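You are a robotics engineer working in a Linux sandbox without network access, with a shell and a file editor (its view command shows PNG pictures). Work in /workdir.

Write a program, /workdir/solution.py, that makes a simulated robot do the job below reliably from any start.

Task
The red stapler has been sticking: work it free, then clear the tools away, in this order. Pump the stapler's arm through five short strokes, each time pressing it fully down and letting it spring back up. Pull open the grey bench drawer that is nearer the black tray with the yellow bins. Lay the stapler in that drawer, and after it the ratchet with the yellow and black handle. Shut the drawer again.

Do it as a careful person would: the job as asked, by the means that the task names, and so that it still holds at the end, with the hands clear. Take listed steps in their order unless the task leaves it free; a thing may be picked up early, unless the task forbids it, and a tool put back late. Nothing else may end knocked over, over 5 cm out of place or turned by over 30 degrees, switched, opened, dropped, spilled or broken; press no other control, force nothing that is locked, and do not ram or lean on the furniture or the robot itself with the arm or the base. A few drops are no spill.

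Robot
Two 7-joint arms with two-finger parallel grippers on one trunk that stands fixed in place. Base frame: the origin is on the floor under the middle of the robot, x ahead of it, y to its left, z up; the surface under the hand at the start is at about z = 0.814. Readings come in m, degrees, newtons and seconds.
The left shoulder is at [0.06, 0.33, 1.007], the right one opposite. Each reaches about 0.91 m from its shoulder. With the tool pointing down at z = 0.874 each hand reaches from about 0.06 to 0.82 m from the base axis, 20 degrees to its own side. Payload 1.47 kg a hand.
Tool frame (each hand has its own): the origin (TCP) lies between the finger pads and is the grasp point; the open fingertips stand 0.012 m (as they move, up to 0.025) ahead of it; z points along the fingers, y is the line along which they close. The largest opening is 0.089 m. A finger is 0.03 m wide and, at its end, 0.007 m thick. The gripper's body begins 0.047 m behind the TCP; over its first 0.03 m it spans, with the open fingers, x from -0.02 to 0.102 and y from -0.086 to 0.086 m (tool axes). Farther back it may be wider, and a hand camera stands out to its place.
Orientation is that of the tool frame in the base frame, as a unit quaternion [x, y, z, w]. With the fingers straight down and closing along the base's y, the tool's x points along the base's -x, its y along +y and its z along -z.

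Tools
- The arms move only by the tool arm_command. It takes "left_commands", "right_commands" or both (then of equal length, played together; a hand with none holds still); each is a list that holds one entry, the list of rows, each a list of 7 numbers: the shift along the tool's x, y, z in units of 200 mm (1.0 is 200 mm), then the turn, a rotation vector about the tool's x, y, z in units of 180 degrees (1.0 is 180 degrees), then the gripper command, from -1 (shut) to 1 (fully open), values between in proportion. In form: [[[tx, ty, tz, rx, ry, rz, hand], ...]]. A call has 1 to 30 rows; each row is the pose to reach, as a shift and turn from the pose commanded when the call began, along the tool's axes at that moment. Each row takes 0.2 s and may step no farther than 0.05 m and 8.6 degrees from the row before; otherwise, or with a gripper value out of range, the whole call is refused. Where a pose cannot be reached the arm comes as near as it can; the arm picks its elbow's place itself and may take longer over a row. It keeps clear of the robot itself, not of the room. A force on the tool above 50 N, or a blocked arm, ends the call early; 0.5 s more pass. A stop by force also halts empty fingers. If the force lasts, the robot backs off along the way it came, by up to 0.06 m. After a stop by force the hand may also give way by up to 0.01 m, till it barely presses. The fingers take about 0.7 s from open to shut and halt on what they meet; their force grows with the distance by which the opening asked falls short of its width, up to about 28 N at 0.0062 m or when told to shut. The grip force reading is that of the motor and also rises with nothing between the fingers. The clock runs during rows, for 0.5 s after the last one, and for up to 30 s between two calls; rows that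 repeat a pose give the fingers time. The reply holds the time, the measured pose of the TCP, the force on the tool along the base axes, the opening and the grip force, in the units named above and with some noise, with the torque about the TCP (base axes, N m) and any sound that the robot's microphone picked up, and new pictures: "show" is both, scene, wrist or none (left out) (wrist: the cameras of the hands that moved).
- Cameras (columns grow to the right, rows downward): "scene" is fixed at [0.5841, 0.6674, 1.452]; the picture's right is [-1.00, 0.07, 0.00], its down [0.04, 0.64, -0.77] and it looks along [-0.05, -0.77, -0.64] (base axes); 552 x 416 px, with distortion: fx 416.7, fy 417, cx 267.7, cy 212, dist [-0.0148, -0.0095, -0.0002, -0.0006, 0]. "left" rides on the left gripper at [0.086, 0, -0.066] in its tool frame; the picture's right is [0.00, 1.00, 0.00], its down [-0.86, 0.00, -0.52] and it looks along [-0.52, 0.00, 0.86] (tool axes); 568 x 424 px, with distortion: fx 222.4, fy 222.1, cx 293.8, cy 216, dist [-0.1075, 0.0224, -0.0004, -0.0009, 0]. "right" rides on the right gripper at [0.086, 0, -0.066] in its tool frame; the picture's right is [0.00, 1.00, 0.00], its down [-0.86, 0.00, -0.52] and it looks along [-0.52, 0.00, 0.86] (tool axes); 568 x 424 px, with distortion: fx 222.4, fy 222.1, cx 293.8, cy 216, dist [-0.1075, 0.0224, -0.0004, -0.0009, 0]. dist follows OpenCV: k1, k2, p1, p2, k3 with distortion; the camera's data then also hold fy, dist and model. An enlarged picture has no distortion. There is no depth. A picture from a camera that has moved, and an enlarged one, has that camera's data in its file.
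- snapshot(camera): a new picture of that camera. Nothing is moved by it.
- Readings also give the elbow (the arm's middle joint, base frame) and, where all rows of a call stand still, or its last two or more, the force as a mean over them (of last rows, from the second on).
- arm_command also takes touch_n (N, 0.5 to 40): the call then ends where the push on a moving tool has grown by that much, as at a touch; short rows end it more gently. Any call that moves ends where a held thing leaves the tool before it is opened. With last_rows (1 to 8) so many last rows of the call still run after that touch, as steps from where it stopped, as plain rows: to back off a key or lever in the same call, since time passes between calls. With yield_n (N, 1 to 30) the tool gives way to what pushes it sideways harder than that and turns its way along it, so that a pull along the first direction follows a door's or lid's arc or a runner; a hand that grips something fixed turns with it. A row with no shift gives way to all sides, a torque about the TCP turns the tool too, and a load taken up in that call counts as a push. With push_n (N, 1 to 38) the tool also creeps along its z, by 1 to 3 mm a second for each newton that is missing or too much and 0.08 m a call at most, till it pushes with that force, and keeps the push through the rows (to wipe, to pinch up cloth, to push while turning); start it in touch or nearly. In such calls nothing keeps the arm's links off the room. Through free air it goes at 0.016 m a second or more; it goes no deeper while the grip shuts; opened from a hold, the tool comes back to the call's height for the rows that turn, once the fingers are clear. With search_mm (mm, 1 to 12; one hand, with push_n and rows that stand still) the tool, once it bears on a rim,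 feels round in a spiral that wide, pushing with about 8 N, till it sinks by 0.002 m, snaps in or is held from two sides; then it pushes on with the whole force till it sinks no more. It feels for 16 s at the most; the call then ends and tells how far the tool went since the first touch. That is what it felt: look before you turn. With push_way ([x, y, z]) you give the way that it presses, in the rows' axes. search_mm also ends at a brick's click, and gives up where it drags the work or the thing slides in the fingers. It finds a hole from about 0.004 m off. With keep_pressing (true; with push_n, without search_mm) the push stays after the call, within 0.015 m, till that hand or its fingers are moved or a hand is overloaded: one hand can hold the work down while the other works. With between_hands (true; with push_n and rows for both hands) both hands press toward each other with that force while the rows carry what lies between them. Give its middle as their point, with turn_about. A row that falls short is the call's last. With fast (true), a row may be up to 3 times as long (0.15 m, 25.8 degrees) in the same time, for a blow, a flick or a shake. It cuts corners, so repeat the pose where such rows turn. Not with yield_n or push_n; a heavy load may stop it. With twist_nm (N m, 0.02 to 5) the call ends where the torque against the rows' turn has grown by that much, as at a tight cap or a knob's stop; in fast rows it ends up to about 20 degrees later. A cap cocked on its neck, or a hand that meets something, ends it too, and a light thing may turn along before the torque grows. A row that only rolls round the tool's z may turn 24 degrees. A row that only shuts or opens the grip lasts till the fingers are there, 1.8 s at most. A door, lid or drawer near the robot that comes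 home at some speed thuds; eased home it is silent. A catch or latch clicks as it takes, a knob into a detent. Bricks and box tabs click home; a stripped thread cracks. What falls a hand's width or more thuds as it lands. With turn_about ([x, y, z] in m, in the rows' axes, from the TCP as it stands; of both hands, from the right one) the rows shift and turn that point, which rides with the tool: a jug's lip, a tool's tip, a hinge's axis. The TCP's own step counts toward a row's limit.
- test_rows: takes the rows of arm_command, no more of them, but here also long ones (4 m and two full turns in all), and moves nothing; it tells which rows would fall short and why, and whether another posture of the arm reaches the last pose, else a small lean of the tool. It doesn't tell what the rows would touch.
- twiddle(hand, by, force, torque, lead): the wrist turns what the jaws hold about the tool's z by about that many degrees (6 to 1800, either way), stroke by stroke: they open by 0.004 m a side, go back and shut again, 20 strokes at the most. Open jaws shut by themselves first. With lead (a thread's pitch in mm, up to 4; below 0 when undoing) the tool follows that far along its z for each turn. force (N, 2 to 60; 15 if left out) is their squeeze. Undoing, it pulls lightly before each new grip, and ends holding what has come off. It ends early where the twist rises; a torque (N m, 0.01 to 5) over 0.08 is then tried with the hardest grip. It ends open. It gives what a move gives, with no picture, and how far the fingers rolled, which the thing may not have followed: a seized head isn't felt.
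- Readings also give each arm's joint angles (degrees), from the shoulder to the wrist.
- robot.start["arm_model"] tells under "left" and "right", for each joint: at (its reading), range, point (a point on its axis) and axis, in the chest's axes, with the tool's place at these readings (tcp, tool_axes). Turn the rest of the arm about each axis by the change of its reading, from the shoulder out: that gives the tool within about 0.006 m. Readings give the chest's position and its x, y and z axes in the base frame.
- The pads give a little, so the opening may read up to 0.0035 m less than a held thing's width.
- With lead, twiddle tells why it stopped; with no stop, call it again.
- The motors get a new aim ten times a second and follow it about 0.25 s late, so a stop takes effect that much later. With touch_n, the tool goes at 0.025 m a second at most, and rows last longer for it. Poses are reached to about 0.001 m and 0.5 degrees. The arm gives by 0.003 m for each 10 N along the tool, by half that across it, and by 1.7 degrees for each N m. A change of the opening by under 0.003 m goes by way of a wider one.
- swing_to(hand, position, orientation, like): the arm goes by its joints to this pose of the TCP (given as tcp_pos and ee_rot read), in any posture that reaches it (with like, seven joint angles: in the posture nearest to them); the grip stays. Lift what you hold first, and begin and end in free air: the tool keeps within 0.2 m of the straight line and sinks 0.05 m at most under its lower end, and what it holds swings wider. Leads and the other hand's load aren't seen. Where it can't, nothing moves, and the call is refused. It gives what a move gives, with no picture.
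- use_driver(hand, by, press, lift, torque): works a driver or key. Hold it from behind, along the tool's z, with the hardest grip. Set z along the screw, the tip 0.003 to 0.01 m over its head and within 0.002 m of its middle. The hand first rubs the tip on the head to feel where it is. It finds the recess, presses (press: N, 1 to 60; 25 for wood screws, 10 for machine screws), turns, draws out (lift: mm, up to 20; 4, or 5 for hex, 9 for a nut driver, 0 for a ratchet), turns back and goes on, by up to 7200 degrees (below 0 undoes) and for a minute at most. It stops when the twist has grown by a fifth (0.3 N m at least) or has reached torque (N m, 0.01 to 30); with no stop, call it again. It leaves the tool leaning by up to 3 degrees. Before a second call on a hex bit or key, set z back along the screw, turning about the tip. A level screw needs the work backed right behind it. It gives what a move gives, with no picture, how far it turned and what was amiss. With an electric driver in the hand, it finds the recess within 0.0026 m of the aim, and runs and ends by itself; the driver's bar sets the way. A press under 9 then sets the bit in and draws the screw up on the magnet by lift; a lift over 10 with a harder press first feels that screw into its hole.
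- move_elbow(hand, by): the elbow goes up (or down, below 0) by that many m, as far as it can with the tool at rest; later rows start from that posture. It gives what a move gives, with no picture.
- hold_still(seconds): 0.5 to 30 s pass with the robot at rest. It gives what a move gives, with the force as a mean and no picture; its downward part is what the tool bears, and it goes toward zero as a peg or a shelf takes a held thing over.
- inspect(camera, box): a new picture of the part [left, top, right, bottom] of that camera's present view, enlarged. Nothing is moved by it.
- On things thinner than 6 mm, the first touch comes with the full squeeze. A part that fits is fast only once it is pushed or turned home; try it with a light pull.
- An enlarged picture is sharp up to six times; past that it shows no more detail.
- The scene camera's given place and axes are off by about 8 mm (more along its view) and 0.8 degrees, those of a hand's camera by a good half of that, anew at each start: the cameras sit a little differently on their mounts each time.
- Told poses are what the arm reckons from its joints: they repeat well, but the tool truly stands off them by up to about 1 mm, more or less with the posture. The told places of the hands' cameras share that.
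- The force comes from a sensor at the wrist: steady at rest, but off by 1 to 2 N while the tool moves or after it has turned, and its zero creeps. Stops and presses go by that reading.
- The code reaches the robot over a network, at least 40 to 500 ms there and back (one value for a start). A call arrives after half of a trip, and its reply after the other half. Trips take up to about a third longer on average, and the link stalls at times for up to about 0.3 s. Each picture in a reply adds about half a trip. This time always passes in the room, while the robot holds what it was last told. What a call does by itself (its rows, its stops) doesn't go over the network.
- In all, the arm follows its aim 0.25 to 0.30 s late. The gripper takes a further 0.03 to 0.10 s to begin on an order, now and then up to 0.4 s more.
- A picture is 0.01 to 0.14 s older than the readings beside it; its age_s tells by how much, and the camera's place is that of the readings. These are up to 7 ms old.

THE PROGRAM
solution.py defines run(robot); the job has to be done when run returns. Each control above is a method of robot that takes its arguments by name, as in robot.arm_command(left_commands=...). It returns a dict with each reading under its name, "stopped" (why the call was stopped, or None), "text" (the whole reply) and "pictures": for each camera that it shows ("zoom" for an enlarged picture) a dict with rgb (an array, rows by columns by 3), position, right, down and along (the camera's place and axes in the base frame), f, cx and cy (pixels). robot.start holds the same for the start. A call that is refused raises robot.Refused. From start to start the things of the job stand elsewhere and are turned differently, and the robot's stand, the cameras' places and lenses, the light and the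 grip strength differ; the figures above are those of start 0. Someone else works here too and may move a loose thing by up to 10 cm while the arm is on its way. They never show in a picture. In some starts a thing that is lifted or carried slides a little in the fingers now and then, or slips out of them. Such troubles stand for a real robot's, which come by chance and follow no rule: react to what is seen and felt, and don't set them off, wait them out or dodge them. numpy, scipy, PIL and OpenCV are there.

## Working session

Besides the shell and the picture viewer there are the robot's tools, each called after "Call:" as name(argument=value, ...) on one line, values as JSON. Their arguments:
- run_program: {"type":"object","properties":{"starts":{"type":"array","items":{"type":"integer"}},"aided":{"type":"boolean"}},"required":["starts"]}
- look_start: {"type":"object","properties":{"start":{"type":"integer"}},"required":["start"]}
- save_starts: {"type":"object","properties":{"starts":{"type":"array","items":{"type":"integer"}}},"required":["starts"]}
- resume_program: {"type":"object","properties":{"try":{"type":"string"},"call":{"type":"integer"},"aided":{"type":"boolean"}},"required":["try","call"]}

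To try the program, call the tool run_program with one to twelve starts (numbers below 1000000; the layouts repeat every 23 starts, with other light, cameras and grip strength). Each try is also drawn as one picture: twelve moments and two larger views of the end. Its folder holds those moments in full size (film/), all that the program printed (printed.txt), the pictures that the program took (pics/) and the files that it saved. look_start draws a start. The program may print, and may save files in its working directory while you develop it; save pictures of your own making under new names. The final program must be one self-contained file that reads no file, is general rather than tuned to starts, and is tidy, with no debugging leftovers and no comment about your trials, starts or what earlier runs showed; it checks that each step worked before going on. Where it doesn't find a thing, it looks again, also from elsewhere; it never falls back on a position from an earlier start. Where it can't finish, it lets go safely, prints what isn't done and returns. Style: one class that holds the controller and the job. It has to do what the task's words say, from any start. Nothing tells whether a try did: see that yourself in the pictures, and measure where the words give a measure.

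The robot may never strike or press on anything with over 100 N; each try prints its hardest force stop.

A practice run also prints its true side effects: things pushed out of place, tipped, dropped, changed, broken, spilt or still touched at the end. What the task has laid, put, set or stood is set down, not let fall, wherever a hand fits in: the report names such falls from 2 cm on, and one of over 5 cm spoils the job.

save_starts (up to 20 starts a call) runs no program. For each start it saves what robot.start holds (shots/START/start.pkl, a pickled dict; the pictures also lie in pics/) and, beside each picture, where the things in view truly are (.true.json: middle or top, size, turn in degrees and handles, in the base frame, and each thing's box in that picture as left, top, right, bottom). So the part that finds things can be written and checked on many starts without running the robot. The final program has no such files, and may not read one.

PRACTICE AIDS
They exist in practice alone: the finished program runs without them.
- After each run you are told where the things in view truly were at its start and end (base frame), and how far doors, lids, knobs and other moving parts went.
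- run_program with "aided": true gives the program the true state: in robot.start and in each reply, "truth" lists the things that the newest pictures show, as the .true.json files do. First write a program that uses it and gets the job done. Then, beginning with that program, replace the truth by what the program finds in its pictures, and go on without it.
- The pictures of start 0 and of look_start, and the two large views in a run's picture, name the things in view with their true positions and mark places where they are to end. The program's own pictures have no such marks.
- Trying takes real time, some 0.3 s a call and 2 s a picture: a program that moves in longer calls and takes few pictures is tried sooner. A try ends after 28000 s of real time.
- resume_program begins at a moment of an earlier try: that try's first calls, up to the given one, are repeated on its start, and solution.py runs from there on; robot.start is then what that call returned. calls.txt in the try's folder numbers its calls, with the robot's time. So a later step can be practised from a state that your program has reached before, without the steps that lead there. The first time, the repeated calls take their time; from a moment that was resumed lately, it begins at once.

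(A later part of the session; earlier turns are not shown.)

```bash
cd /workdir && cat src/b_robot.py src/c_bench.py
```

```text
class Job:
    """The robot's controller and the job that it does."""

    class Trouble(Exception):
        """A step did not work out."""

    def __init__(self, robot):
        self.robot = robot
        self.state = dict(robot.start)
        chest = np.array(robot.start["chest position"])
        self.arms = robot.start["arm_model"]
        self.shoulder = {hand: chest + arm["point"][0] for hand, arm in self.arms.items()}
        self.opening = {hand: FULL_OPENING for hand in self.arms}
        self.mount = {hand: np.zeros(6) for hand in self.arms}
        self.bench = None
        self.drawer = 0.0
        self.pull = None
        self.handle_bias = {}
        self.floor_map = None
        self.places = {}
        self.trust = {}
        self.hidden_at = None
        self.lifted = set()
        self.misses = 0
        self.strokes = 0
        self.press_force = 12

    # ------------------------------------------------------------------ frames and reach

    def to_bench(self, points):
        return (np.asarray(points, float) - self.bench.p) @ self.bench.R

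    def to_base(self, points):
        return np.asarray(points, float) @ self.bench.R.T + self.bench.p

    def posture(self, hand, poses):
        """Elbow-up postures for tool poses: joint angles, spare reach, elbow and wrist places."""
        shoulder = self.shoulder[hand]
        p, R = poses.p.reshape(-1, 1, 3), poses.R.reshape(-1, 1, 3, 3)
        z = R[..., 2]
        roll = np.radians(np.arange(-164, 165, 8.0))[None]
        offset = np.cos(roll)[..., None] * R[..., 0] - np.sin(roll)[..., None] * R[..., 1]
        wrist = p - TOOL_LENGTH * z - WRIST_OFFSET * offset - shoulder
        span = np.sqrt(dot(wrist, wrist))
        out = unit(wrist * [1, 1, 0])

        def corner(beside, opposite):
            return np.arccos(np.clip((beside**2 + span**2 - opposite**2) / (2 * beside * span), -1, 1))

        def leaning(angle):
            return np.sin(angle)[..., None] * out + np.cos(angle)[..., None] * UP

        slope = np.arccos(wrist[..., 2] / span)
        upper = slope - corner(UPPER_ARM, FOREARM)
        fore = slope + corner(FOREARM, UPPER_ARM) + FORE_CRANK
        fore_axis, hinge, side = leaning(fore), np.cross(offset, z), np.cross(UP, out)
        twist = np.arctan2(dot(np.cross(side, hinge), fore_axis), dot(side, hinge))
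        misfit = np.abs(np.arctan2(dot(fore_axis, hinge), dot(fore_axis, offset)))
        best = np.arange(len(span)), np.argmin(misfit + 0.05 * np.abs(twist), axis=1)
        joints = np.degrees(np.stack(np.broadcast_arrays(
            np.arctan2(out[..., 1], out[..., 0]), upper - UPPER_CRANK, 0.0, fore - upper + UPPER_CRANK,
            twist, np.arccos(np.clip(dot(fore_axis, z), -1, 1)), roll), axis=-1)[best])
        sound = ((misfit[best] < 0.17) & (joints[:, 3] < 160) & (np.abs(joints[:, 4]) < 150)
                 & (joints[:, 5] > 10) & (np.linalg.norm(wrist[best][:, :2], axis=1) > 0.12))
        joints[:, ::2] *= np.sign(self.arms[hand]["axis"][0][2])
        spare = np.where(sound, UPPER_ARM + FOREARM - span[best], -1.0)
        return joints, spare, shoulder + UPPER_ARM * leaning(upper)[best], shoulder + wrist[best]

    @staticmethod
    def tip_ahead(opening):
        """How far the fingertips stand ahead of the TCP at an opening."""
        return 0.025 - 0.013 * (opening / FULL_OPENING) ** 3

    def hand_balls(self, opening):
        """Balls (x, y, z, radius) in the tool frame that cover the hand; the fingers' twelve come first."""
        tip, half = self.tip_ahead(opening), opening / 2
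        fourfold = [(0.013, half + 0.0035, tip - 0.0035, 0.0035), (0.010, half + 0.007, tip - 0.017, 0.007),
                    (0.006, half + 0.008, tip - 0.045, 0.011), (0.014, 0.042, -0.057, 0.011),
                    (0.006, 0.026 + 0.92 * half, tip - 0.056 - 0.1 * half, 0.011),
                    (0.006, 0.044 + 0.83 * half, tip - 0.066 - 0.2 * half, 0.009)]
        twofold = [(0, 0.016, -0.073, 0.030), (0, 0.022, -0.115, 0.036)]
        single = [(-0.040, 0, -0.100, 0.028), (0.092, 0, -0.082, 0.023), (0.060, 0, -0.105, 0.012),
                  (0, 0, -0.165, 0.054), (0, 0, -0.220, 0.044), (0, 0, -0.265, 0.046)]
        return np.array([(a * x, b * y, z, r) for x, y, z, r in fourfold for a in (-1, 1) for b in (-1, 1)]
                        + [(x, b * y, z, r) for x, y, z, r in twofold for b in (-1, 1)] + single)

    @staticmethod
    def drawer_walls(out):
        return [[[-PANEL_HALF, out + PANEL_IN, 0.62], [PANEL_HALF, out + PANEL_OUT, RIM_Z]],
                [[-FLOOR_HALF - 0.01, -0.5, 0.62], [-FLOOR_HALF, out + PANEL_IN, RIM_Z - 0.005]],
                [[FLOOR_HALF, -0.5, 0.62], [FLOOR_HALF + 0.01, out + PANEL_IN, RIM_Z - 0.005]]]

    def clearance(self, points, drawer):
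        """Distances from bench points to the robot's plate, the drawer and all that is fixed but the bench top."""
        gaps = box_distance(self.to_base(points), ROBOT_PLATE)
        for box in FITTINGS + CARCASS[1:] + self.drawer_walls(drawer):
            gaps = np.minimum(gaps, box_distance(points, box))
        return gaps

    def distance_to(self, kind, points):
        place = self.places[kind]
        size = size_as_it_lies(kind, place.roll)
        return box_distance((points - place.p) @ turn(UP, place.yaw), [size * [-0.5, -0.5, 0], size * [0.5, 0.5, 0.95]])

    def assess(self, hand, poses, opening, drawer=None, touching=None, holding=None):
        """For tool poses: joint angles, spare reach, and the room between the arm and what is around it."""
        joints, spare, elbow, wrist = self.posture(hand, poses)
        balls = self.hand_balls(opening)
        centres = poses.p.reshape(-1, 1, 3) + balls[:, :3] @ poses.R.reshape(-1, 3, 3).transpose(0, 2, 1)
        forearm = wrist[:, None] + np.linspace(0, 1, 4)[:, None] * (elbow - wrist)[:, None]
        centres = self.to_bench(np.concatenate([centres, forearm], axis=1))
        finger = np.arange(centres.shape[1]) < 12
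        gaps = np.minimum(self.clearance(centres, self.drawer if drawer is None else drawer),
                          box_distance(centres, CARCASS[0]) + 0.03 * (finger & (centres[..., 2] > TOP_Z)))
        for other in self.arms.keys() - {hand}:
            beside = centres - self.to_bench(self.shoulder[other])
            gaps = np.minimum(gaps, np.hypot(beside[..., 0], beside[..., 1]) - COLUMN_RADIUS)
        for kind in self.places.keys() - {holding}:
            gaps = np.minimum(gaps, self.distance_to(kind, centres) + 0.06 * finger * (kind is touching))
        return joints, spare, (gaps - np.r_[balls[:, 3], 0.075, 0.075, 0.075, 0.06]).min(1)

    def hand_at(self, place, grip, lift=0.0):
        """The hand's pose for a grip on a tool at one place, or at many."""
        p = placed(np.asarray(grip.p)[..., None, :], place)[..., 0, :]
        return Pose(self.to_base(p + lift * UP), self.bench.R @ turn(UP, place.yaw) @ grip.R)

    # ------------------------------------------------------------------ moving

    def call(self, control, **arguments):
        reply = getattr(self.robot, control)(**arguments)
        self.state.update(reply)
        return reply

    def pose(self, hand):
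        return Pose(np.array(self.state[hand + "_tcp_pos"], float),
                    Rotation.from_quat(self.state[hand + "_ee_rot"]).as_matrix())

    def width(self, hand):
        return self.state[hand + "_grip_width"]

    def force(self, hand):
        return np.array(self.state[hand + "_force"], float)

    def follow(self, hand, poses, **options):
        """Send tool poses as rows, one each, till they are done or a call is stopped."""
        grip = float(np.clip(2 * self.opening[hand] / FULL_OPENING - 1, -1, 1))
        poses = list(poses)
        while True:
            here = self.pose(hand)
            poses = self.line(here, poses[0], 0.045)[:-1][:20] + poses
            rows = [[*((pose.p - here.p) @ here.R / 0.2).tolist(),
                     *(Rotation.from_matrix(here.R.T @ pose.R).as_rotvec() / np.pi).tolist(), grip]
                    for pose in poses[:30]]
            rows = list(itertools.takewhile(lambda row: np.linalg.norm(row[3:6]) < 0.9, rows))
            reply = self.call("arm_command", **{hand + "_commands": [rows]}, **options)
            poses = poses[len(rows):]
            if reply["stopped"] or not poses:
                return reply

    @staticmethod
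    def line(start, end, step):
        """Evenly spaced poses after start, up to end."""
        swivel = Rotation.from_matrix(end.R @ start.R.T).as_rotvec()
        count = int(max(np.linalg.norm(end.p - start.p) / step, np.linalg.norm(swivel) / np.radians(8))) + 1
        return [Pose(start.p + part * (end.p - start.p), turn(swivel, part) @ start.R)
                for part in np.arange(1, count + 1) / count]

    def move(self, hand, goal, step=0.03, **options):
        return self.follow(hand, self.line(self.pose(hand), goal, step), **options)

    def shift(self, hand, by, step=0.03, **options):
        here = self.pose(hand)
        return self.move(hand, Pose(here.p + by, here.R), step, **options)

    def set_fingers(self, hand, opening):
        self.opening[hand] = opening
        return self.follow(hand, [self.pose(hand)] * 2)

    def is_at(self, hand, goal, within=0.006):
        here = self.pose(hand)
        return (np.linalg.norm(here.p - goal.p) < within
                and Rotation.from_matrix(here.R @ goal.R.T).magnitude() < np.radians(3))

    def passable(self, hand, poses):
        """Whether the arm can run through these poses in one posture, clear of what is around it."""
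        joints, spare, room = self.assess(hand, Pose(*map(np.array, zip(*poses))), self.opening[hand])
        joints = np.vstack([self.state[hand + "_joint angles"], joints])
        return (spare.min() > -0.002 and room.min() > min(0.012, room[0], room[-1]) - 0.002
                and np.abs(np.diff(joints, axis=0)).max() < 60)

    def swing(self, hand, goal):
        self.call("swing_to", hand=hand, position=goal.p.tolist(), like=self.posture(hand, goal)[0][0].tolist(),
                  orientation=Rotation.from_matrix(goal.R).as_quat().tolist())

    def aloft(self, hand, pose, height):
        """The pose raised to a height, and drawn in toward the shoulder as far as reach asks."""
        inward = unit((self.shoulder[hand] - pose.p) * [1, 1, 0])
        places = pose.p + max(height - pose.p[2], 0) * UP + np.arange(0, 0.2, 0.01)[:, None] * inward
        return Pose(places[np.argmax(self.posture(hand, Pose(places, pose.R))[1] > 0.002)], pose.R)

    def travel(self, hand, goal):
        """Take the empty hand to a pose: straight over the tools where it can, else by a high swing."""
        here = self.pose(hand)
        low = TOP_Z + 0.10 if np.linalg.norm((goal.p - here.p)[:2]) > 0.04 else 0.0
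        corners = [here, self.aloft(hand, here, low), self.aloft(hand, goal, low), goal]
        poses = [pose for a, b in zip(corners, corners[1:]) for pose in self.line(a, b, 0.035)]
        if self.bench is not None and self.passable(hand, poses):
            self.follow(hand, poses)
        else:
            high = TOP_Z + 0.21
            if here.p[2] < high:
                self.move(hand, self.aloft(hand, here, TOP_Z + 0.10))
                self.move(hand, self.aloft(hand, here, high))
            self.swing(hand, self.aloft(hand, goal, high))
            if goal.p[2] < high:
                self.move(hand, self.aloft(hand, goal, TOP_Z + 0.10))
                self.move(hand, goal)
        if not self.is_at(hand, goal) and not self.state["stopped"]:
            self.move(hand, goal)
        if not self.is_at(hand, goal, 0.012):
            raise self.Trouble(f"the {hand} hand did not get where it was sent")

    def park(self, hand):
        side = np.sign(self.shoulder[hand][1])
        self.travel(hand, Pose(self.shoulder[hand] + [0.27, 0.19 * side, 0.10],
                               turn(UP, 0.6 * side) @ turn(X, np.pi)))

    # ------------------------------------------------------------------ pictures

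    @staticmethod
    def camera_pose(target, distance, heading, slant, roll):
        """Tool poses that put a point in the part of the hand camera's view that the fingers leave free."""
        sight = turn(UP, heading) @ turn(Y, -slant) @ turn(UP, roll) @ turn(X, np.pi)
        R = sight @ turn(Y, np.radians(17))
        return Pose(target - np.asarray(distance)[..., None] * sight[..., 2] - R @ HAND_CAMERA, R)

    def look_at(self, hand, target, distance, slant=0.0, roll=0.0, veer=0.0):
        """Take a picture of a bench point from as near to the asked view (degrees) as the arm allows."""
        target = self.to_base(target)
        away = target - self.shoulder[hand]
        slants, rolls, veers, ranges = combos(range(-20, 61, 5), range(-90, 91, 15), (0, veer / 2, veer),
                                              distance * np.array([0.85, 1, 1.2, 1.5]))
        poses = self.camera_pose(target, ranges, np.arctan2(away[1], away[0]) + np.radians(veers),
                                 np.radians(slants), np.radians(rolls))
        _, spare, room = self.assess(hand, poses, FULL_OPENING)
        cost = (np.abs(slants - slant) + 0.4 * np.abs(rolls - roll) + 0.4 * np.abs(veers - veer)
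                + 60 * np.abs(ranges / distance - 1))
        cost[(spare < 0.01) | (room < 0.03) | (poses.p[:, 2] < TOP_Z + 0.10)] = np.inf
        if np.isinf(cost.min()):
            raise self.Trouble("no place to look from")
        self.travel(hand, Pose(poses.p[cost.argmin()], poses.R[cost.argmin()]))
        if self.opening[hand] < FULL_OPENING:
            self.set_fingers(hand, FULL_OPENING)
        return self.picture(hand)

    def picture(self, hand):
        """A hand camera's picture, with the ray of each pixel and a mask of what the hand leaves in view."""
        view = dict(self.call("snapshot", camera=hand)["pictures"][hand], hand=hand)
        rows, columns = np.indices(view["rgb"].shape[:2])
        pixels = np.stack([columns, rows], axis=-1).astype(np.float32)
        lens = np.array([[view["f"], 0, view["cx"]], [0, view.get("fy", view["f"]), view["cy"]], [0, 0, 1]])
        flat = cv2.undistortPoints(pixels.reshape(-1, 1, 2), lens, np.array(view.get("dist", np.zeros(5)), float))
        view["rays"] = np.dstack([flat.reshape(pixels.shape), np.ones(rows.shape)])

        tool, half, tip = self.pose(hand), self.width(hand) / 2, self.tip_ahead(self.width(hand))
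        finger = [(x, half + y, tip + z) for x in (-0.017, 0.017)
                  for y, z in ((-0.002, 0.002), (0.011, 0.002), (0.022, -0.047), (-0.002, -0.047))]
        palm = [(0.016, y, z) for y, z in ((half, tip - 0.045), (half + 0.022, tip - 0.045), (0.078, -0.046),
                                           (0.078, -0.07), (0, -0.07), (0, -0.04))]
        hidden = np.zeros(rows.shape, np.uint8)
        for part, side in itertools.product((finger, palm), (1, -1)):
            corners = self.project(view, tool.p + (np.array(part) * [1, side, 1]) @ tool.R.T)
            cv2.fillConvexPoly(hidden, cv2.convexHull(corners.astype(np.int32)), 1)
        view["free"] = hidden == 0
        return view

    def camera(self, view):
        """Where the camera stood for a picture, corrected by what is known of its mount."""
        axes = np.column_stack([view["right"], view["down"], view["along"]])
        error = self.mount[view["hand"]]
        return Pose(view["position"] + axes @ error[:3], axes @ turn(error[3:], 1.0))

    def project(self, view, points):
        """The pixels (column, row) at which base-frame points show."""
        camera = self.camera(view)
        local = (points - camera.p) @ camera.R
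        x, y = np.moveaxis(np.clip(local[..., :2] / np.maximum(local[..., 2:], 1e-3), -4, 4), -1, 0)
        k1, k2, p1, p2, k3 = view.get("dist", np.zeros(5))
        r2 = np.minimum(x * x + y * y, 4.0)
        radial = 1 + r2 * (k1 + r2 * (k2 + r2 * k3))
        x, y = x * radial + 2 * p1 * x * y + p2 * (r2 + 2 * x * x), y * radial + p1 * (r2 + 2 * y * y) + 2 * p2 * x * y
        return np.stack([view["f"] * x + view["cx"], view.get("fy", view["f"]) * y + view["cy"]], axis=-1)

    def on_level(self, view, rays, height):
        """Where camera rays meet a level plane, in the bench frame."""
        camera = self.camera(view)
        rays = rays @ camera.R.T
        return self.to_bench(camera.p + rays * (height - camera.p[2]) / np.minimum(rays[..., 2:], -1e-3))

    @staticmethod
    def sample(image, pixels):
        """An image's values at a 2-D array of pixels; zero outside of it."""
        return cv2.remap(np.asarray(image, np.float32), pixels.astype(np.float32), None, cv2.INTER_LINEAR)

    @staticmethod
    def brightness(view):
        return np.log(view["rgb"].mean(axis=2) + 8.0)

    @staticmethod
    def yellow(view):
        """How yellow each pixel is, from 0 to 1."""
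        r, g, b = np.moveaxis(cv2.GaussianBlur(view["rgb"].astype(np.float32), (0, 0), 0.7), -1, 0)
        return np.clip(4 * (g - b - 0.8 * np.abs(r - g)) / (g + 40) - 0.2, 0, 1)

    @staticmethod
    def red(view):
        """Which pixels are red; faint reflections beside a stronger red are left out."""
        r, g, b = np.moveaxis(cv2.GaussianBlur(view["rgb"].astype(np.float32), (0, 0), 0.7), -1, 0)
        strength = (r - g) * ((r - g > 0.22 * r + 8) & (np.abs(g - b) < 0.33 * (r - g) + 2))
        return strength > 0.4 * ndimage.maximum_filter(strength, 15)

    # ------------------------------------------------------------------ finding the bench

    def spot_bench(self, view):
        """The best match (score, frame) for the mat's corner: two bright rails, the yellow bins behind one."""
        cell = 0.005
        grid = np.stack(np.meshgrid(*[np.arange(-170, 171) * cell] * 2, [0.0], indexing="ij"), axis=-1)[:, :, 0]
        middle = np.array([*view["position"][:2], TOP_Z])
        layers = np.dstack([self.brightness(view), self.yellow(view), view["free"]])
        from_above = self.sample(layers, self.project(view, middle + grid))

        def mean_over(layer, us, ns):
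            """For each place of the mat's corner, the mean of a layer over a rectangle of the bench."""
            size = [max(1, round((high - low) / cell)) for low, high in (us, ns)]
            offset = np.round([(MAT_SIDE - np.mean(us)) / cell, (MAT_FRONT - np.mean(ns)) / cell])
            return ndimage.shift(ndimage.uniform_filter(layer, size, mode="constant"), offset, order=0)

        best = 0.0, None
        for angle in np.radians(np.arange(0, 180, 1.5)):
            axes = turn(UP, angle)
            light, yellow, seen = np.moveaxis(self.sample(from_above, (grid @ axes.T)[..., 1::-1] / cell + 170), -1, 0)
            seen = ndimage.minimum_filter(seen, 3) > 0.99
            rise_u, rise_n = [np.clip(4 * slope, -1, 1) * seen for slope in np.gradient(light)]
            front = mean_over(rise_n, (MAT_SIDE, 0.05), (MAT_FRONT, MAT_FRONT))
            side = mean_over(-rise_u, (MAT_SIDE, MAT_SIDE), (-0.60, -0.14))
            back = mean_over(-rise_n, (MAT_SIDE, 0.05), (MAT_BACK, MAT_BACK))
            rough = mean_over(np.hypot(rise_u, rise_n), (MAT_SIDE + 0.01, -0.15), (-0.60, MAT_FRONT - 0.01))
            bins = mean_over(yellow * seen, (-0.85, -0.55), (-0.40, -0.14))
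            score = (front + side + np.minimum(front, side) + 0.5 * back - 3 * rough) * (0.6 + np.minimum(2 * bins, 0.4))
            peak = np.unravel_index(score.argmax(), score.shape)
            if score[peak] > best[0]:
                best = score[peak], Pose(middle + axes @ (grid[peak] - [MAT_SIDE, MAT_FRONT, TOP_Z]), axes)
        return best

    def mat_edges(self, view, reach):
        """Rays to the mat's edges, sought this far from where they should be: (rays, outward, distance) each."""
        light = np.dstack([view["rgb"].mean(axis=2), view["free"]])
        across = np.linspace(-reach, reach, 61)
        edges = []
        for outward, level, along, span in [(Y, MAT_FRONT, X, (-0.46, 0.20)), (-Y, -MAT_BACK, X, (-0.46, 0.20)),
                                            (-X, -MAT_SIDE, Y, (-0.68, -0.145))]:
            line = outward * level + TOP_Z * UP + np.arange(*span, 0.01)[:, None] * along
            pixels = self.project(view, self.to_base(line[:, None] + across[:, None] * outward))
            profile, seen = np.moveaxis(self.sample(light, pixels), -1, 0)
            dark = np.median(profile[:, :10], axis=1, keepdims=True)
            bright = profile.max(axis=1, keepdims=True)
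            step = np.argmax(profile > (dark + bright) / 2, axis=1)
            good = (seen.min(1) > 0.99) & (bright[:, 0] > 1.35 * dark[:, 0] + 10) & (step > 8) & (step < 54)
            rays = self.sample(view["rays"], pixels)[np.arange(len(step)), step]
            edges.append((rays[good], outward, level))
        return edges

    def place_bench(self, x, y, angle):
        self.bench = Pose(np.array([x, y, 0.0]), turn(UP, angle))

    def fit_bench(self, views):
        """Fit the bench frame and the camera's mount to the mat's edges; gives the count of points that agree."""
        hand = views[0]["hand"]
        spread = np.r_[[0.005] * 3, np.radians([0.4] * 3), 0.3]

        def misfits(guess, edges):
            self.place_bench(*guess[:3])
            self.mount[hand] = guess[3:9] * spread[:6]
            parts = []
            for view, rays, outward, level in edges:
                points = self.on_level(view, rays, TOP_Z)
                sight = self.to_base(points) - view["position"]
                pixel = dot(sight, sight) / -sight[:, 2] / view["f"] / np.linalg.norm(rays, axis=1)
                parts.append(((points @ outward - level) / pixel - guess[9] * spread[6]) / 0.4)
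            return np.concatenate(parts + [np.repeat(guess[3:] / 2, 16)])

        guess = np.r_[self.bench.p[:2], np.arctan2(self.bench.R[1, 0], self.bench.R[0, 0]),
                      self.mount[hand] / spread[:6], 0.0]
        for reach in (0.022, 0.008):
            edges = [(view, *edge) for view in views for edge in self.mat_edges(view, reach)]
            guess = least_squares(misfits, guess, loss="cauchy", f_scale=150 * reach, args=(edges,),
                                  x_scale=np.r_[0.004, 0.004, 0.01, np.ones(7)]).x
            agreeing = np.abs(misfits(guess, edges)[:-16 * 7]) < 2
        return agreeing.sum()

    def survey(self):
        """Find the bench frame, and the tools if they show."""
        self.bench = None
        self.park(OTHER_HAND)
        for x, y in ((0.70, -0.28), (0.58, -0.55), (0.70, 0.0), (0.40, -0.70), (0.50, -0.30)):
            heading = np.arctan2(y - self.shoulder[TOOL_HAND][1], x)
            self.travel(TOOL_HAND, self.camera_pose(np.array([x, y, TOP_Z]), 0.48, heading, np.radians(10), 0.0))
            views = [self.picture(TOOL_HAND)]
            score, self.bench = self.spot_bench(views[0])
            if score > 1.45 and self.fit_bench(views) > 60:
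                views += [self.look_at(TOOL_HAND, [u, n, TOP_Z], *sight) for u, n, *sight in (
                    (-0.33, -0.33, 0.42, 0, -70), (-0.36, -0.16, 0.24, 0, 0), (-0.20, -0.05, 0.36, 10, 70))]
                if self.fit_bench(views) > 200:
                    for view, kind in itertools.product(views, (STAPLER, RATCHET)):
                        self.recognise(view, kind)
                    return
            self.bench, self.mount[TOOL_HAND] = None, np.zeros(6)
        raise self.Trouble("the bench is nowhere to be seen")
```

```bash
cd /workdir && cat src/d_tools.py src/e_hold.py src/f_pump.py
```

```text
    # ------------------------------------------------------------------ finding the tools

    def bears(self, point):
        """Whether the bench top, the scale or the open drawer has a surface at this bench point."""
        u, n, z = point
        if z == FLOOR_Z:
            return abs(u) < FLOOR_HALF and -0.14 < n < self.drawer + PANEL_IN
        on_scale = box_distance(np.array([u, n]), SCALE[:, :2]) < 0
        return -0.53 < u < 0.3 and -0.78 < n < FRONT_N + 0.01 and on_scale == (z > TOP_Z)

    @staticmethod
    def cap_points(roll, dip):
        """Points on the stapler's red cap, with the stapler upright or rolled onto a side."""
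        angle = np.arange(16) * np.pi / 8
        c, s = [np.sign(wave) * np.sqrt(np.abs(wave)) for wave in (np.cos(angle), np.sin(angle))]
        points = np.vstack([np.column_stack([np.full(16, x), half * c, (low + high + (high - low) * s) / 2])
                            for x, half, low, high in CAP])
        points = (points - HINGE) @ turn(Y, dip).T + HINGE
        return (points - STAPLER.size * UP / 2) @ turn(X, roll).T + size_as_it_lies(STAPLER, roll) * UP / 2

    def fit_cap(self, view, known, outline, start):
        """Lay the stapler's cap over an outline, trusting only the known pixels; gives (misfit in m, place)."""
        camera = self.camera(view)
        ways = turn(UP, np.arange(24) * np.pi / 12)[:, :2, 0].T
        distance = np.linalg.norm(self.to_base(start.p) - camera.p)
        facing = Rotation.align_vectors([unit(outline).mean(axis=0)], [UP])[0].as_matrix()
        rays = outline @ facing
        extent = (rays[:, :2] / rays[:, 2:] @ ways).max(axis=0)
        cap = self.cap_points(start.roll, start.dip)

        def laid(guess):
            points = self.to_base(cap @ turn(UP, guess[2]).T + [*guess[:2], start.p[2]])
            return points, self.sample(known, self.project(view, points[None]))[0] > 0.5

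        def misfits(guess):
            points, shown = laid(guess)
            local = (points - camera.p) @ camera.R @ facing
            spans = local[:, :2] / np.maximum(local[:, 2:], 1e-3) @ ways
            gaps = distance * (extent - spans.max(axis=0))
            return np.where(shown[spans.argmax(axis=0)] | (gaps > 0), gaps, 0.15 * gaps)

        fit = least_squares(misfits, [*start.p[:2], start.yaw], loss="soft_l1", f_scale=0.001,
                            x_scale=[0.01, 0.01, 0.15], max_nfev=25)
        misfit = np.abs(fit.fun).mean() if laid(fit.x)[1].mean() > 0.45 else np.inf
        return misfit, start._replace(p=np.r_[fit.x[:2], start.p[2]], yaw=wrap(fit.x[2]))

    def stapler_matches(self, view, height):
        """Places on one level at which the stapler explains a red patch: (misfit, place), good below 1."""
        mask = cv2.morphologyEx(self.red(view).astype(np.uint8), cv2.MORPH_OPEN, np.ones((3, 3), np.uint8))
        glare = (view["rgb"][..., 0] > 190) & (view["rgb"][..., 0] >= view["rgb"][..., 1]) & (view["rgb"][..., 2] > 140)
        known = (view["free"] & ~glare | mask).astype(np.float32)
        for contour in cv2.findContours(mask, cv2.RETR_EXTERNAL, cv2.CHAIN_APPROX_NONE)[0]:
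            hull = cv2.convexHull(contour)
            outline = view["rays"][hull[:, 0, 1], hull[:, 0, 0]]
            flat = self.on_level(view, outline, height + 0.045)[:, :2]
            centre, sides, angle = cv2.minAreaRect(flat.astype(np.float32))
            if not (0.075 < max(sides) < 0.26 and min(sides) > 0.012 and self.bears([*centre, height])):
                continue
            inside = cv2.fillConvexPoly(np.zeros_like(mask), hull, 1) > 0
            if mask[inside].sum() < 0.72 * known[inside].sum():
                continue
            yaw = np.radians(angle + 90 * (sides[1] > sides[0]))
            for half_turn in (0, np.pi):
                for lie in ((0.0, 0.0), (0.0, FULL_DIP), (np.pi / 2, 0.0), (-np.pi / 2, 0.0)):
                    start = Place(np.r_[centre, height], yaw + half_turn, *lie)
                    misfit, place = self.fit_cap(view, known, outline, start)
                    yield misfit / 0.0025 + 0.15 * any(lie), place

    def ratchet_matches(self, view, height):
        """Places on one level at which the ratchet explains the picture: (misfit, place), good below 1."""
        layers = np.dstack([self.yellow(view), self.brightness(view), view["free"]]).astype(np.float32)

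        def look_up(points):
            points = np.concatenate([points, np.full(points.shape[:2] + (1,), height + 0.018)], axis=2)
            return np.moveaxis(self.sample(layers, self.project(view, self.to_base(points))), -1, 0)

        def under(guesses, x, y):
            """The layers at points of the ratchet, for each guess (u, n, yaw)."""
            c, s = np.cos(guesses[:, 2:]), np.sin(guesses[:, 2:])
            return look_up(guesses[:, None, :2] + np.stack([c * x - s * y, s * x + c * y], axis=-1))

        x, y = combos(np.arange(-0.1085, 0.012, 0.003), np.arange(-0.0195, 0.02, 0.003))
        end = (x < -0.083) & (np.hypot((x + 0.086) / 0.0155, y / 0.015) < 1)
        collar = (np.abs(x + 0.009) < 0.013) & (np.abs(y) < 0.012)
        rubber = (np.abs(x + 0.052) < 0.027) & (np.abs(y) < 0.011)

        def as_before(guesses):
            last = self.places.get(RATCHET)
            return last is not None and ((np.linalg.norm(guesses[:, None, :2] - last.p[:2], axis=-1) < 0.03)
                                         & (np.abs(wrap(guesses[:, 2:] - last.yaw)) < 0.3))

        def likeness(guesses):
            yellow, light, seen = under(guesses, x, y)

            def mean(values, where):
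                return (values * seen * where).sum(1, keepdims=True) / ((seen * where).sum(1, keepdims=True) + 1e-6)

            product = np.clip((mean(light, end | collar) - mean(light, rubber)) / 0.2, 0, 1)
            for band, zone, unseen in ((end, x < -0.052, 0.7 * as_before(guesses)), (collar, x > -0.052, 0.0)):
                a, b = yellow - mean(yellow, zone), band - mean(band, zone)
                match = mean(a * b, zone) / np.sqrt((mean(a * a, zone) + 0.003) * mean(b * b, zone) + 1e-9)
                product *= np.where(seen[:, band].mean(1, keepdims=True) > 0.4, np.maximum(match, 0), unseen)
            return np.sqrt(product[:, 0])

        def round_head(guess):
            angle, radius = combos(np.arange(24) * np.pi / 12, np.arange(0.011, 0.0225, 0.001))
            _, light, seen = under(guess[None], 0.083 + radius * np.cos(angle), radius * np.sin(angle))
            contrast = np.percentile(np.ptp(light.reshape(24, -1), axis=1), 25)
            return min(contrast / 0.5, 1) if seen.mean() > 0.8 else 0.5

        cells = np.stack(np.meshgrid(np.arange(-0.56, 0.32, 0.003), np.arange(-0.80, 0.32, 0.003)), axis=-1)
        yellow = look_up(cells)[0]
        spots = cv2.GaussianBlur(yellow, (0, 0), 2) - cv2.GaussianBlur(yellow, (0, 0), 6)
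        for spot in cells[(spots > 0.15) & (spots == ndimage.maximum_filter(spots, 7))]:
            if not self.bears([*spot, height]):
                continue
            yaws = np.radians(np.arange(0, 360, 5.0))
            guesses = np.column_stack([spot + 0.009 * turn(UP, yaws)[:, :2, 0], yaws])
            scores = likeness(guesses)
            for size in (0.003, 0.003, 0.0015, 0.0007) if scores.max() > 0.3 else ():
                guesses = guesses[scores.argmax()] + size * combos((-1, 0, 1), (-1, 0, 1), (-24, -12, 0, 12, 24)).T
                scores = likeness(guesses)
            best = guesses[scores.argmax()]
            misfit = (1 - scores.max()) / 0.34 + 0.6 * (1 - round_head(best))
            yield misfit, Place(np.r_[best[:2], height], wrap(best[2]))

    def recognise(self, view, kind):
        """Note where a picture shows a tool to lie; gives that place, or None.

        Which way round it lies is weighed over the pictures, since some views can't tell."""
        def alike(a, b):
            return b is not None and a.roll == b.roll and abs(wrap(a.yaw - b.yaw)) < 0.5

        search = self.stapler_matches if kind is STAPLER else self.ratchet_matches
        levels = (TOP_Z, FLOOR_Z, SCALE[1, 2]) if kind in self.lifted else (TOP_Z,)
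        ranked = [(misfit - self.trust.get(kind, 0) * alike(place, self.places.get(kind)), misfit, place)
                  for height in levels for misfit, place in search(view, height)]
        rank, misfit, best = min(ranked, key=lambda match: match[0], default=(0, np.inf, None))
        if misfit >= 1:
            return None
        self.trust[kind] = min([0.6] + [other - rank for other, _, place in ranked if not alike(place, best)])
        self.places[kind] = best
        return best

    def look_closely(self, kind):
        """Look at a tool where it was last seen, from other sides if need be; gives its place, or None."""
        place = self.places[kind]
        away = place.p - self.to_bench(self.shoulder[TOOL_HAND])
        across = np.degrees(wrap(2 * (place.yaw - np.arctan2(away[1], away[0])) + np.pi) / 2)
        sights = [(0.24, 35, -0.65 * across, across), (0.26, 0, 0, 0), (0.30, 20, 60, 0)]
        for sight in sights[kind is RATCHET:]:
            if self.recognise(self.look_at(TOOL_HAND, place.p + 0.016 * UP, *sight), kind):
                return self.places[kind]
        return None

    def find(self, kind):
        """Where a tool lies now. It is sought at its last place, then all over the mat and in the drawer."""
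        if kind in self.places and self.look_closely(kind):
            return self.places[kind]
        targets = [[u, n, TOP_Z] for u, n in ((-0.32, -0.2), (-0.32, -0.52), (-0.1, -0.2), (-0.05, -0.5))]
        if kind in self.lifted:
            targets.insert(1, [-0.06, self.drawer / 2 - 0.06, FLOOR_Z])
        for roll, target in itertools.product((0, 70), targets):
            self.places.pop(kind, None)
            if self.recognise(self.look_at(TOOL_HAND, target, 0.36, 10, roll), kind) and self.look_closely(kind):
                return self.places[kind]
        self.places.pop(kind, None)
        raise self.Trouble(f"the {kind.name} is nowhere to be seen")

    def line_up(self, kind, grip, lift):
        """Hover over a grip on a tool, till a picture from there shows that the hand is over it.

        If the tool doesn't show from there, it has to be seen a second time at that place from elsewhere."""
        for _ in range(4):
            before = self.places[kind]
            self.travel(TOOL_HAND, self.hand_at(before, grip, lift))
            now = self.recognise(self.picture(TOOL_HAND), kind)
            if apart(now, before) < 0.004:
                return now
            if apart(now, before) > 0.025:
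                break
        if now is None and apart(self.hidden_at, before) < 0.005:
            return before
        self.hidden_at = before
        raise self.Trouble(f"the {kind.name} is no longer where it was")

    # ------------------------------------------------------------------ taking hold of a tool

    def grips(self, kind, anywhere=False):
        """The ways to take a tool where it lies, one for each lean along it: (cost, grip, wrist angle).

        It is taken by its centre of mass to be carried, or anywhere to be slid."""
        place = self.places[kind]
        width = size_as_it_lies(kind, place.roll)[1] if place.roll or anywhere else kind.grip_width
        if anywhere:
            ranges = range(-70, 71, 10), range(-30, 31, 10), (-25, 0, 25), kind.size[0] * np.linspace(-0.4, 0.4, 7)
        else:
            ranges = range(-50, 51, 10), range(-24, 25, 6), [0], kind.grips
        gaps = (0.002, 0.007, 0.012) if kind is STAPLER and not anywhere else [0.0015]
        lean, side, skew, x, gap, flip = combos(*ranges, gaps, (0, np.pi))
        R = (turn(UP, np.radians(skew)) @ turn(X, np.radians(side)) @ turn(UP, flip) @ turn(Y, np.radians(lean))
             @ turn(X, np.pi))
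        best = {}
        for play, price in ((0.028, 0.0), (0.046 if anywhere else 0.014, 0.5)):
            opening = min(width + play, FULL_OPENING)
            height = gap + np.max([np.abs(R[:, 2]) @ [0.014, wide / 2 + 0.006, self.tip_ahead(wide)]
                                   for wide in (width, opening)], axis=0)
            ahead = (kind.grip_height - height) / R[:, 2, 2]
            p = x[:, None] * X + kind.grip_height * UP - ahead[:, None] * R[..., 2]
            bite = self.tip_ahead(width) - ahead + 0.007 * np.abs(np.tan(np.radians(lean)))
            cost = (price + (lean / 30) ** 2 + (side / 10) ** 2 + (skew / 15) ** 2 + 80 * gap
                    + ((x - kind.grips[0]) / (0.08 if anywhere else 0.02)) ** 2 + 200 * np.maximum(0.013 - bite, 0))
            left = np.flatnonzero(bite > 0.005)
            for lift in (HOVER, 0.04, 0.015, 0.0):
                poses = self.hand_at(place, Grip(p[left], R[left], opening), lift)
                joints, spare, room = self.assess(TOOL_HAND, poses, opening, touching=kind)
                cost[left] += 40 * np.maximum(0.01 - spare, 0) + 100 * np.maximum(0.008 - room, 0)
                fits = (spare > 0.001) & (room > 0.002 + 0.002 * min(self.misses, 3))
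                left, wrists = left[fits], joints[fits, 6]
            for i, wrist in zip(left, wrists):
                if cost[i] < best.get((lean[i], flip[i]), [np.inf])[0]:
                    best[lean[i], flip[i]] = cost[i], Grip(p[i], R[i], opening), wrist
        return sorted(best.values(), key=lambda entry: entry[0])

    def holds(self):
        return self.opening[TOOL_HAND] == 0 and self.width(TOOL_HAND) > 0.006

    def holds_well(self, kind, place):
        """Whether the fingers have found the right width, and the tool has not been moved along between them."""
        now = self.recognise(self.picture(TOOL_HAND), kind) or place
        return ((place.roll or abs(self.width(TOOL_HAND) - kind.grip_width) < 0.007)
                and np.linalg.norm(now.p - place.p) < 0.015 * (1 + self.misses))

    def take_hold(self, kind, grip, to_carry):
        """Bring the fingers down round a tool and shut them on it."""
        self.set_fingers(TOOL_HAND, grip.opening)
        place = self.line_up(kind, grip, HOVER)
        goal = self.hand_at(place, grip)
        self.move(TOOL_HAND, goal, 0.005, touch_n=5)
        if self.is_at(TOOL_HAND, goal):
            self.set_fingers(TOOL_HAND, 0.0)
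            if self.holds() and (not to_carry or self.holds_well(kind, place)):
                self.places[kind], self.misses = place, 0
                return
            self.set_fingers(TOOL_HAND, grip.opening)
        self.misses += 1
        self.move(TOOL_HAND, self.hand_at(place, grip, HOVER), 0.015)
        raise self.Trouble(f"the fingers did not get round the {kind.name}")

    def plan_fetch(self, kind):
        """A grip and a shift that slide a tool to a nearer or freer part of the mat, or None."""
        place = self.places[kind]
        angle, length = combos(np.arange(16) * np.pi / 8, (0.05, 0.09, 0.13))
        ways = place.p + (length[:, None] * turn(UP, angle)[..., 0])[:, None] * np.linspace(0, 1, 7)[:, None]
        points = placed(box_points(kind, place.roll), Place(ways, place.yaw))
        gaps = np.min([self.clearance(points, self.drawer)]
                      + [self.distance_to(other, points) for other in self.places.keys() - {kind}], axis=(0, 3))
        far = np.linalg.norm(self.to_base(ways[:, -1]) - self.shoulder[TOOL_HAND], axis=1)
        cost = np.maximum(far - 0.74, 0) + 2 * np.maximum(0.06 - gaps[:, -1], 0) + 0.1 * length
        clear = ((gaps.min(axis=1) > np.minimum(gaps[:, 0], 0.01) - 0.002)
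                 & (box_distance(ways[:, -1, :2], [[MAT_SIDE, MAT_BACK], [0.3, MAT_FRONT]]) < -0.04))
        grips = [grip for _, grip, _ in self.grips(kind, anywhere=True)]
        for way, grip in itertools.product(ways[clear][np.argsort(cost[clear])], grips):
            poses = self.hand_at(Place(way, np.full(len(way), place.yaw)), grip)
            _, spare, room = self.assess(TOOL_HAND, poses, grip.opening, holding=kind)
            if spare.min() > 0 and room.min() > 0.001:
                return grip, way[-1] - way[0]
        return None

    def fetch(self, kind):
        """Slide a tool that lies too far off, or hemmed in, to where the hand can work on it."""
        plan = self.plan_fetch(kind) if self.places[kind].p[2] == TOP_Z else None
        if plan is not None:
            grip, by = plan
            self.take_hold(kind, grip, to_carry=False)
            self.shift(TOOL_HAND, self.bench.R @ by, 0.005, touch_n=12)
            self.set_fingers(TOOL_HAND, grip.opening)
            self.shift(TOOL_HAND, HOVER * UP, 0.015)
            self.places[kind] = self.places[kind]._replace(p=self.places[kind].p + by)
            self.find(kind)

    # ------------------------------------------------------------------ pumping the stapler

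    def plan_press(self, steepest):
        """How to set the shut fingers on the stapler's cap: as upright as reach allows, the camera at its side."""
        place = self.places[STAPLER]
        away = place.p - self.to_bench(self.shoulder[TOOL_HAND])
        heading = np.arctan2(away[1], away[0]) - place.yaw
        veer, lean, roll = np.radians(combos((-40, -20, 0, 20, 40), range(0, steepest + 1, 5), range(-180, 180, 10)))
        R = turn(UP, heading + veer) @ turn(Y, -lean) @ turn(UP, roll) @ turn(X, np.pi)
        corners = combos((-0.014, 0.014), (-0.006, 0.006), [self.tip_ahead(0)]).T @ R.transpose(0, 2, 1)
        lowest = corners[..., 2].min(axis=1)
        share = np.exp((lowest[:, None] - corners[..., 2]) / 0.002)
        contact = (share[..., None] * corners).sum(axis=1) / share.sum(axis=1, keepdims=True)
        aims = Grip(PRESS_SPOT - np.column_stack([contact[:, :2], lowest]), R, 0.0)
        cost = np.degrees(lean) + 25 * (R[:, 0, 0] + 0.2) ** 2 + 10 / share.sum(axis=1)
        for lift in (0.02, -STROKE):
            joints, spare, room = self.assess(TOOL_HAND, self.hand_at(place, aims, lift), 0.0, touching=STAPLER)
            cost += 0.03 * np.abs(joints[:, 6]) + 1000 * np.maximum(0.012 - np.minimum(spare, room), 0)
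            cost[(spare < 0.001) | (room < 0.002)] = np.inf
        return Grip(aims.p[cost.argmin()], R[cost.argmin()], 0.0) if np.isfinite(cost.min()) else None

    def stroke(self, gap):
        """Press down till a hard stop and let up at once; gives how far under the cap's top the stop came."""
        start = self.pose(TOOL_HAND)
        deep = Pose(start.p - (gap + STROKE + 0.014 + 0.0008 * self.press_force) * UP, start.R)
        back = [Pose(deep.p + (gap + STROKE) * part * UP, start.R) for part in (0.5, 1.0)]
        self.follow(TOOL_HAND, self.line(start, deep, 0.005) + back, touch_n=self.press_force, last_rows=len(back))
        return STROKE + start.p[2] - self.pose(TOOL_HAND).p[2]

    def pump(self):
        """Make the strokes that are still missing. Each is felt to hit the bottom and seen to come back up."""
        gap = 0.010
        if self.find(STAPLER).roll:
            raise self.Trouble("the stapler lies on its side")
        if self.plan_press(40) is None:
            self.fetch(STAPLER)
        aim = self.plan_press(65)
        if aim is None:
            raise self.Trouble("the stapler's arm is out of reach")
        self.set_fingers(TOOL_HAND, aim.opening)
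        while not self.line_up(STAPLER, aim, gap).dip:
            if self.strokes == STROKES:
                return
            short = STROKE - self.stroke(gap)
            if abs(short) > 0.005:
                self.press_force += 4 * int(short > 0)
                self.shift(TOOL_HAND, (0.01 - short) * UP)
                raise self.Trouble("a stroke did not end on the stapler's stop")
            self.strokes += 1
        raise self.Trouble("the stapler's arm stays down")
```

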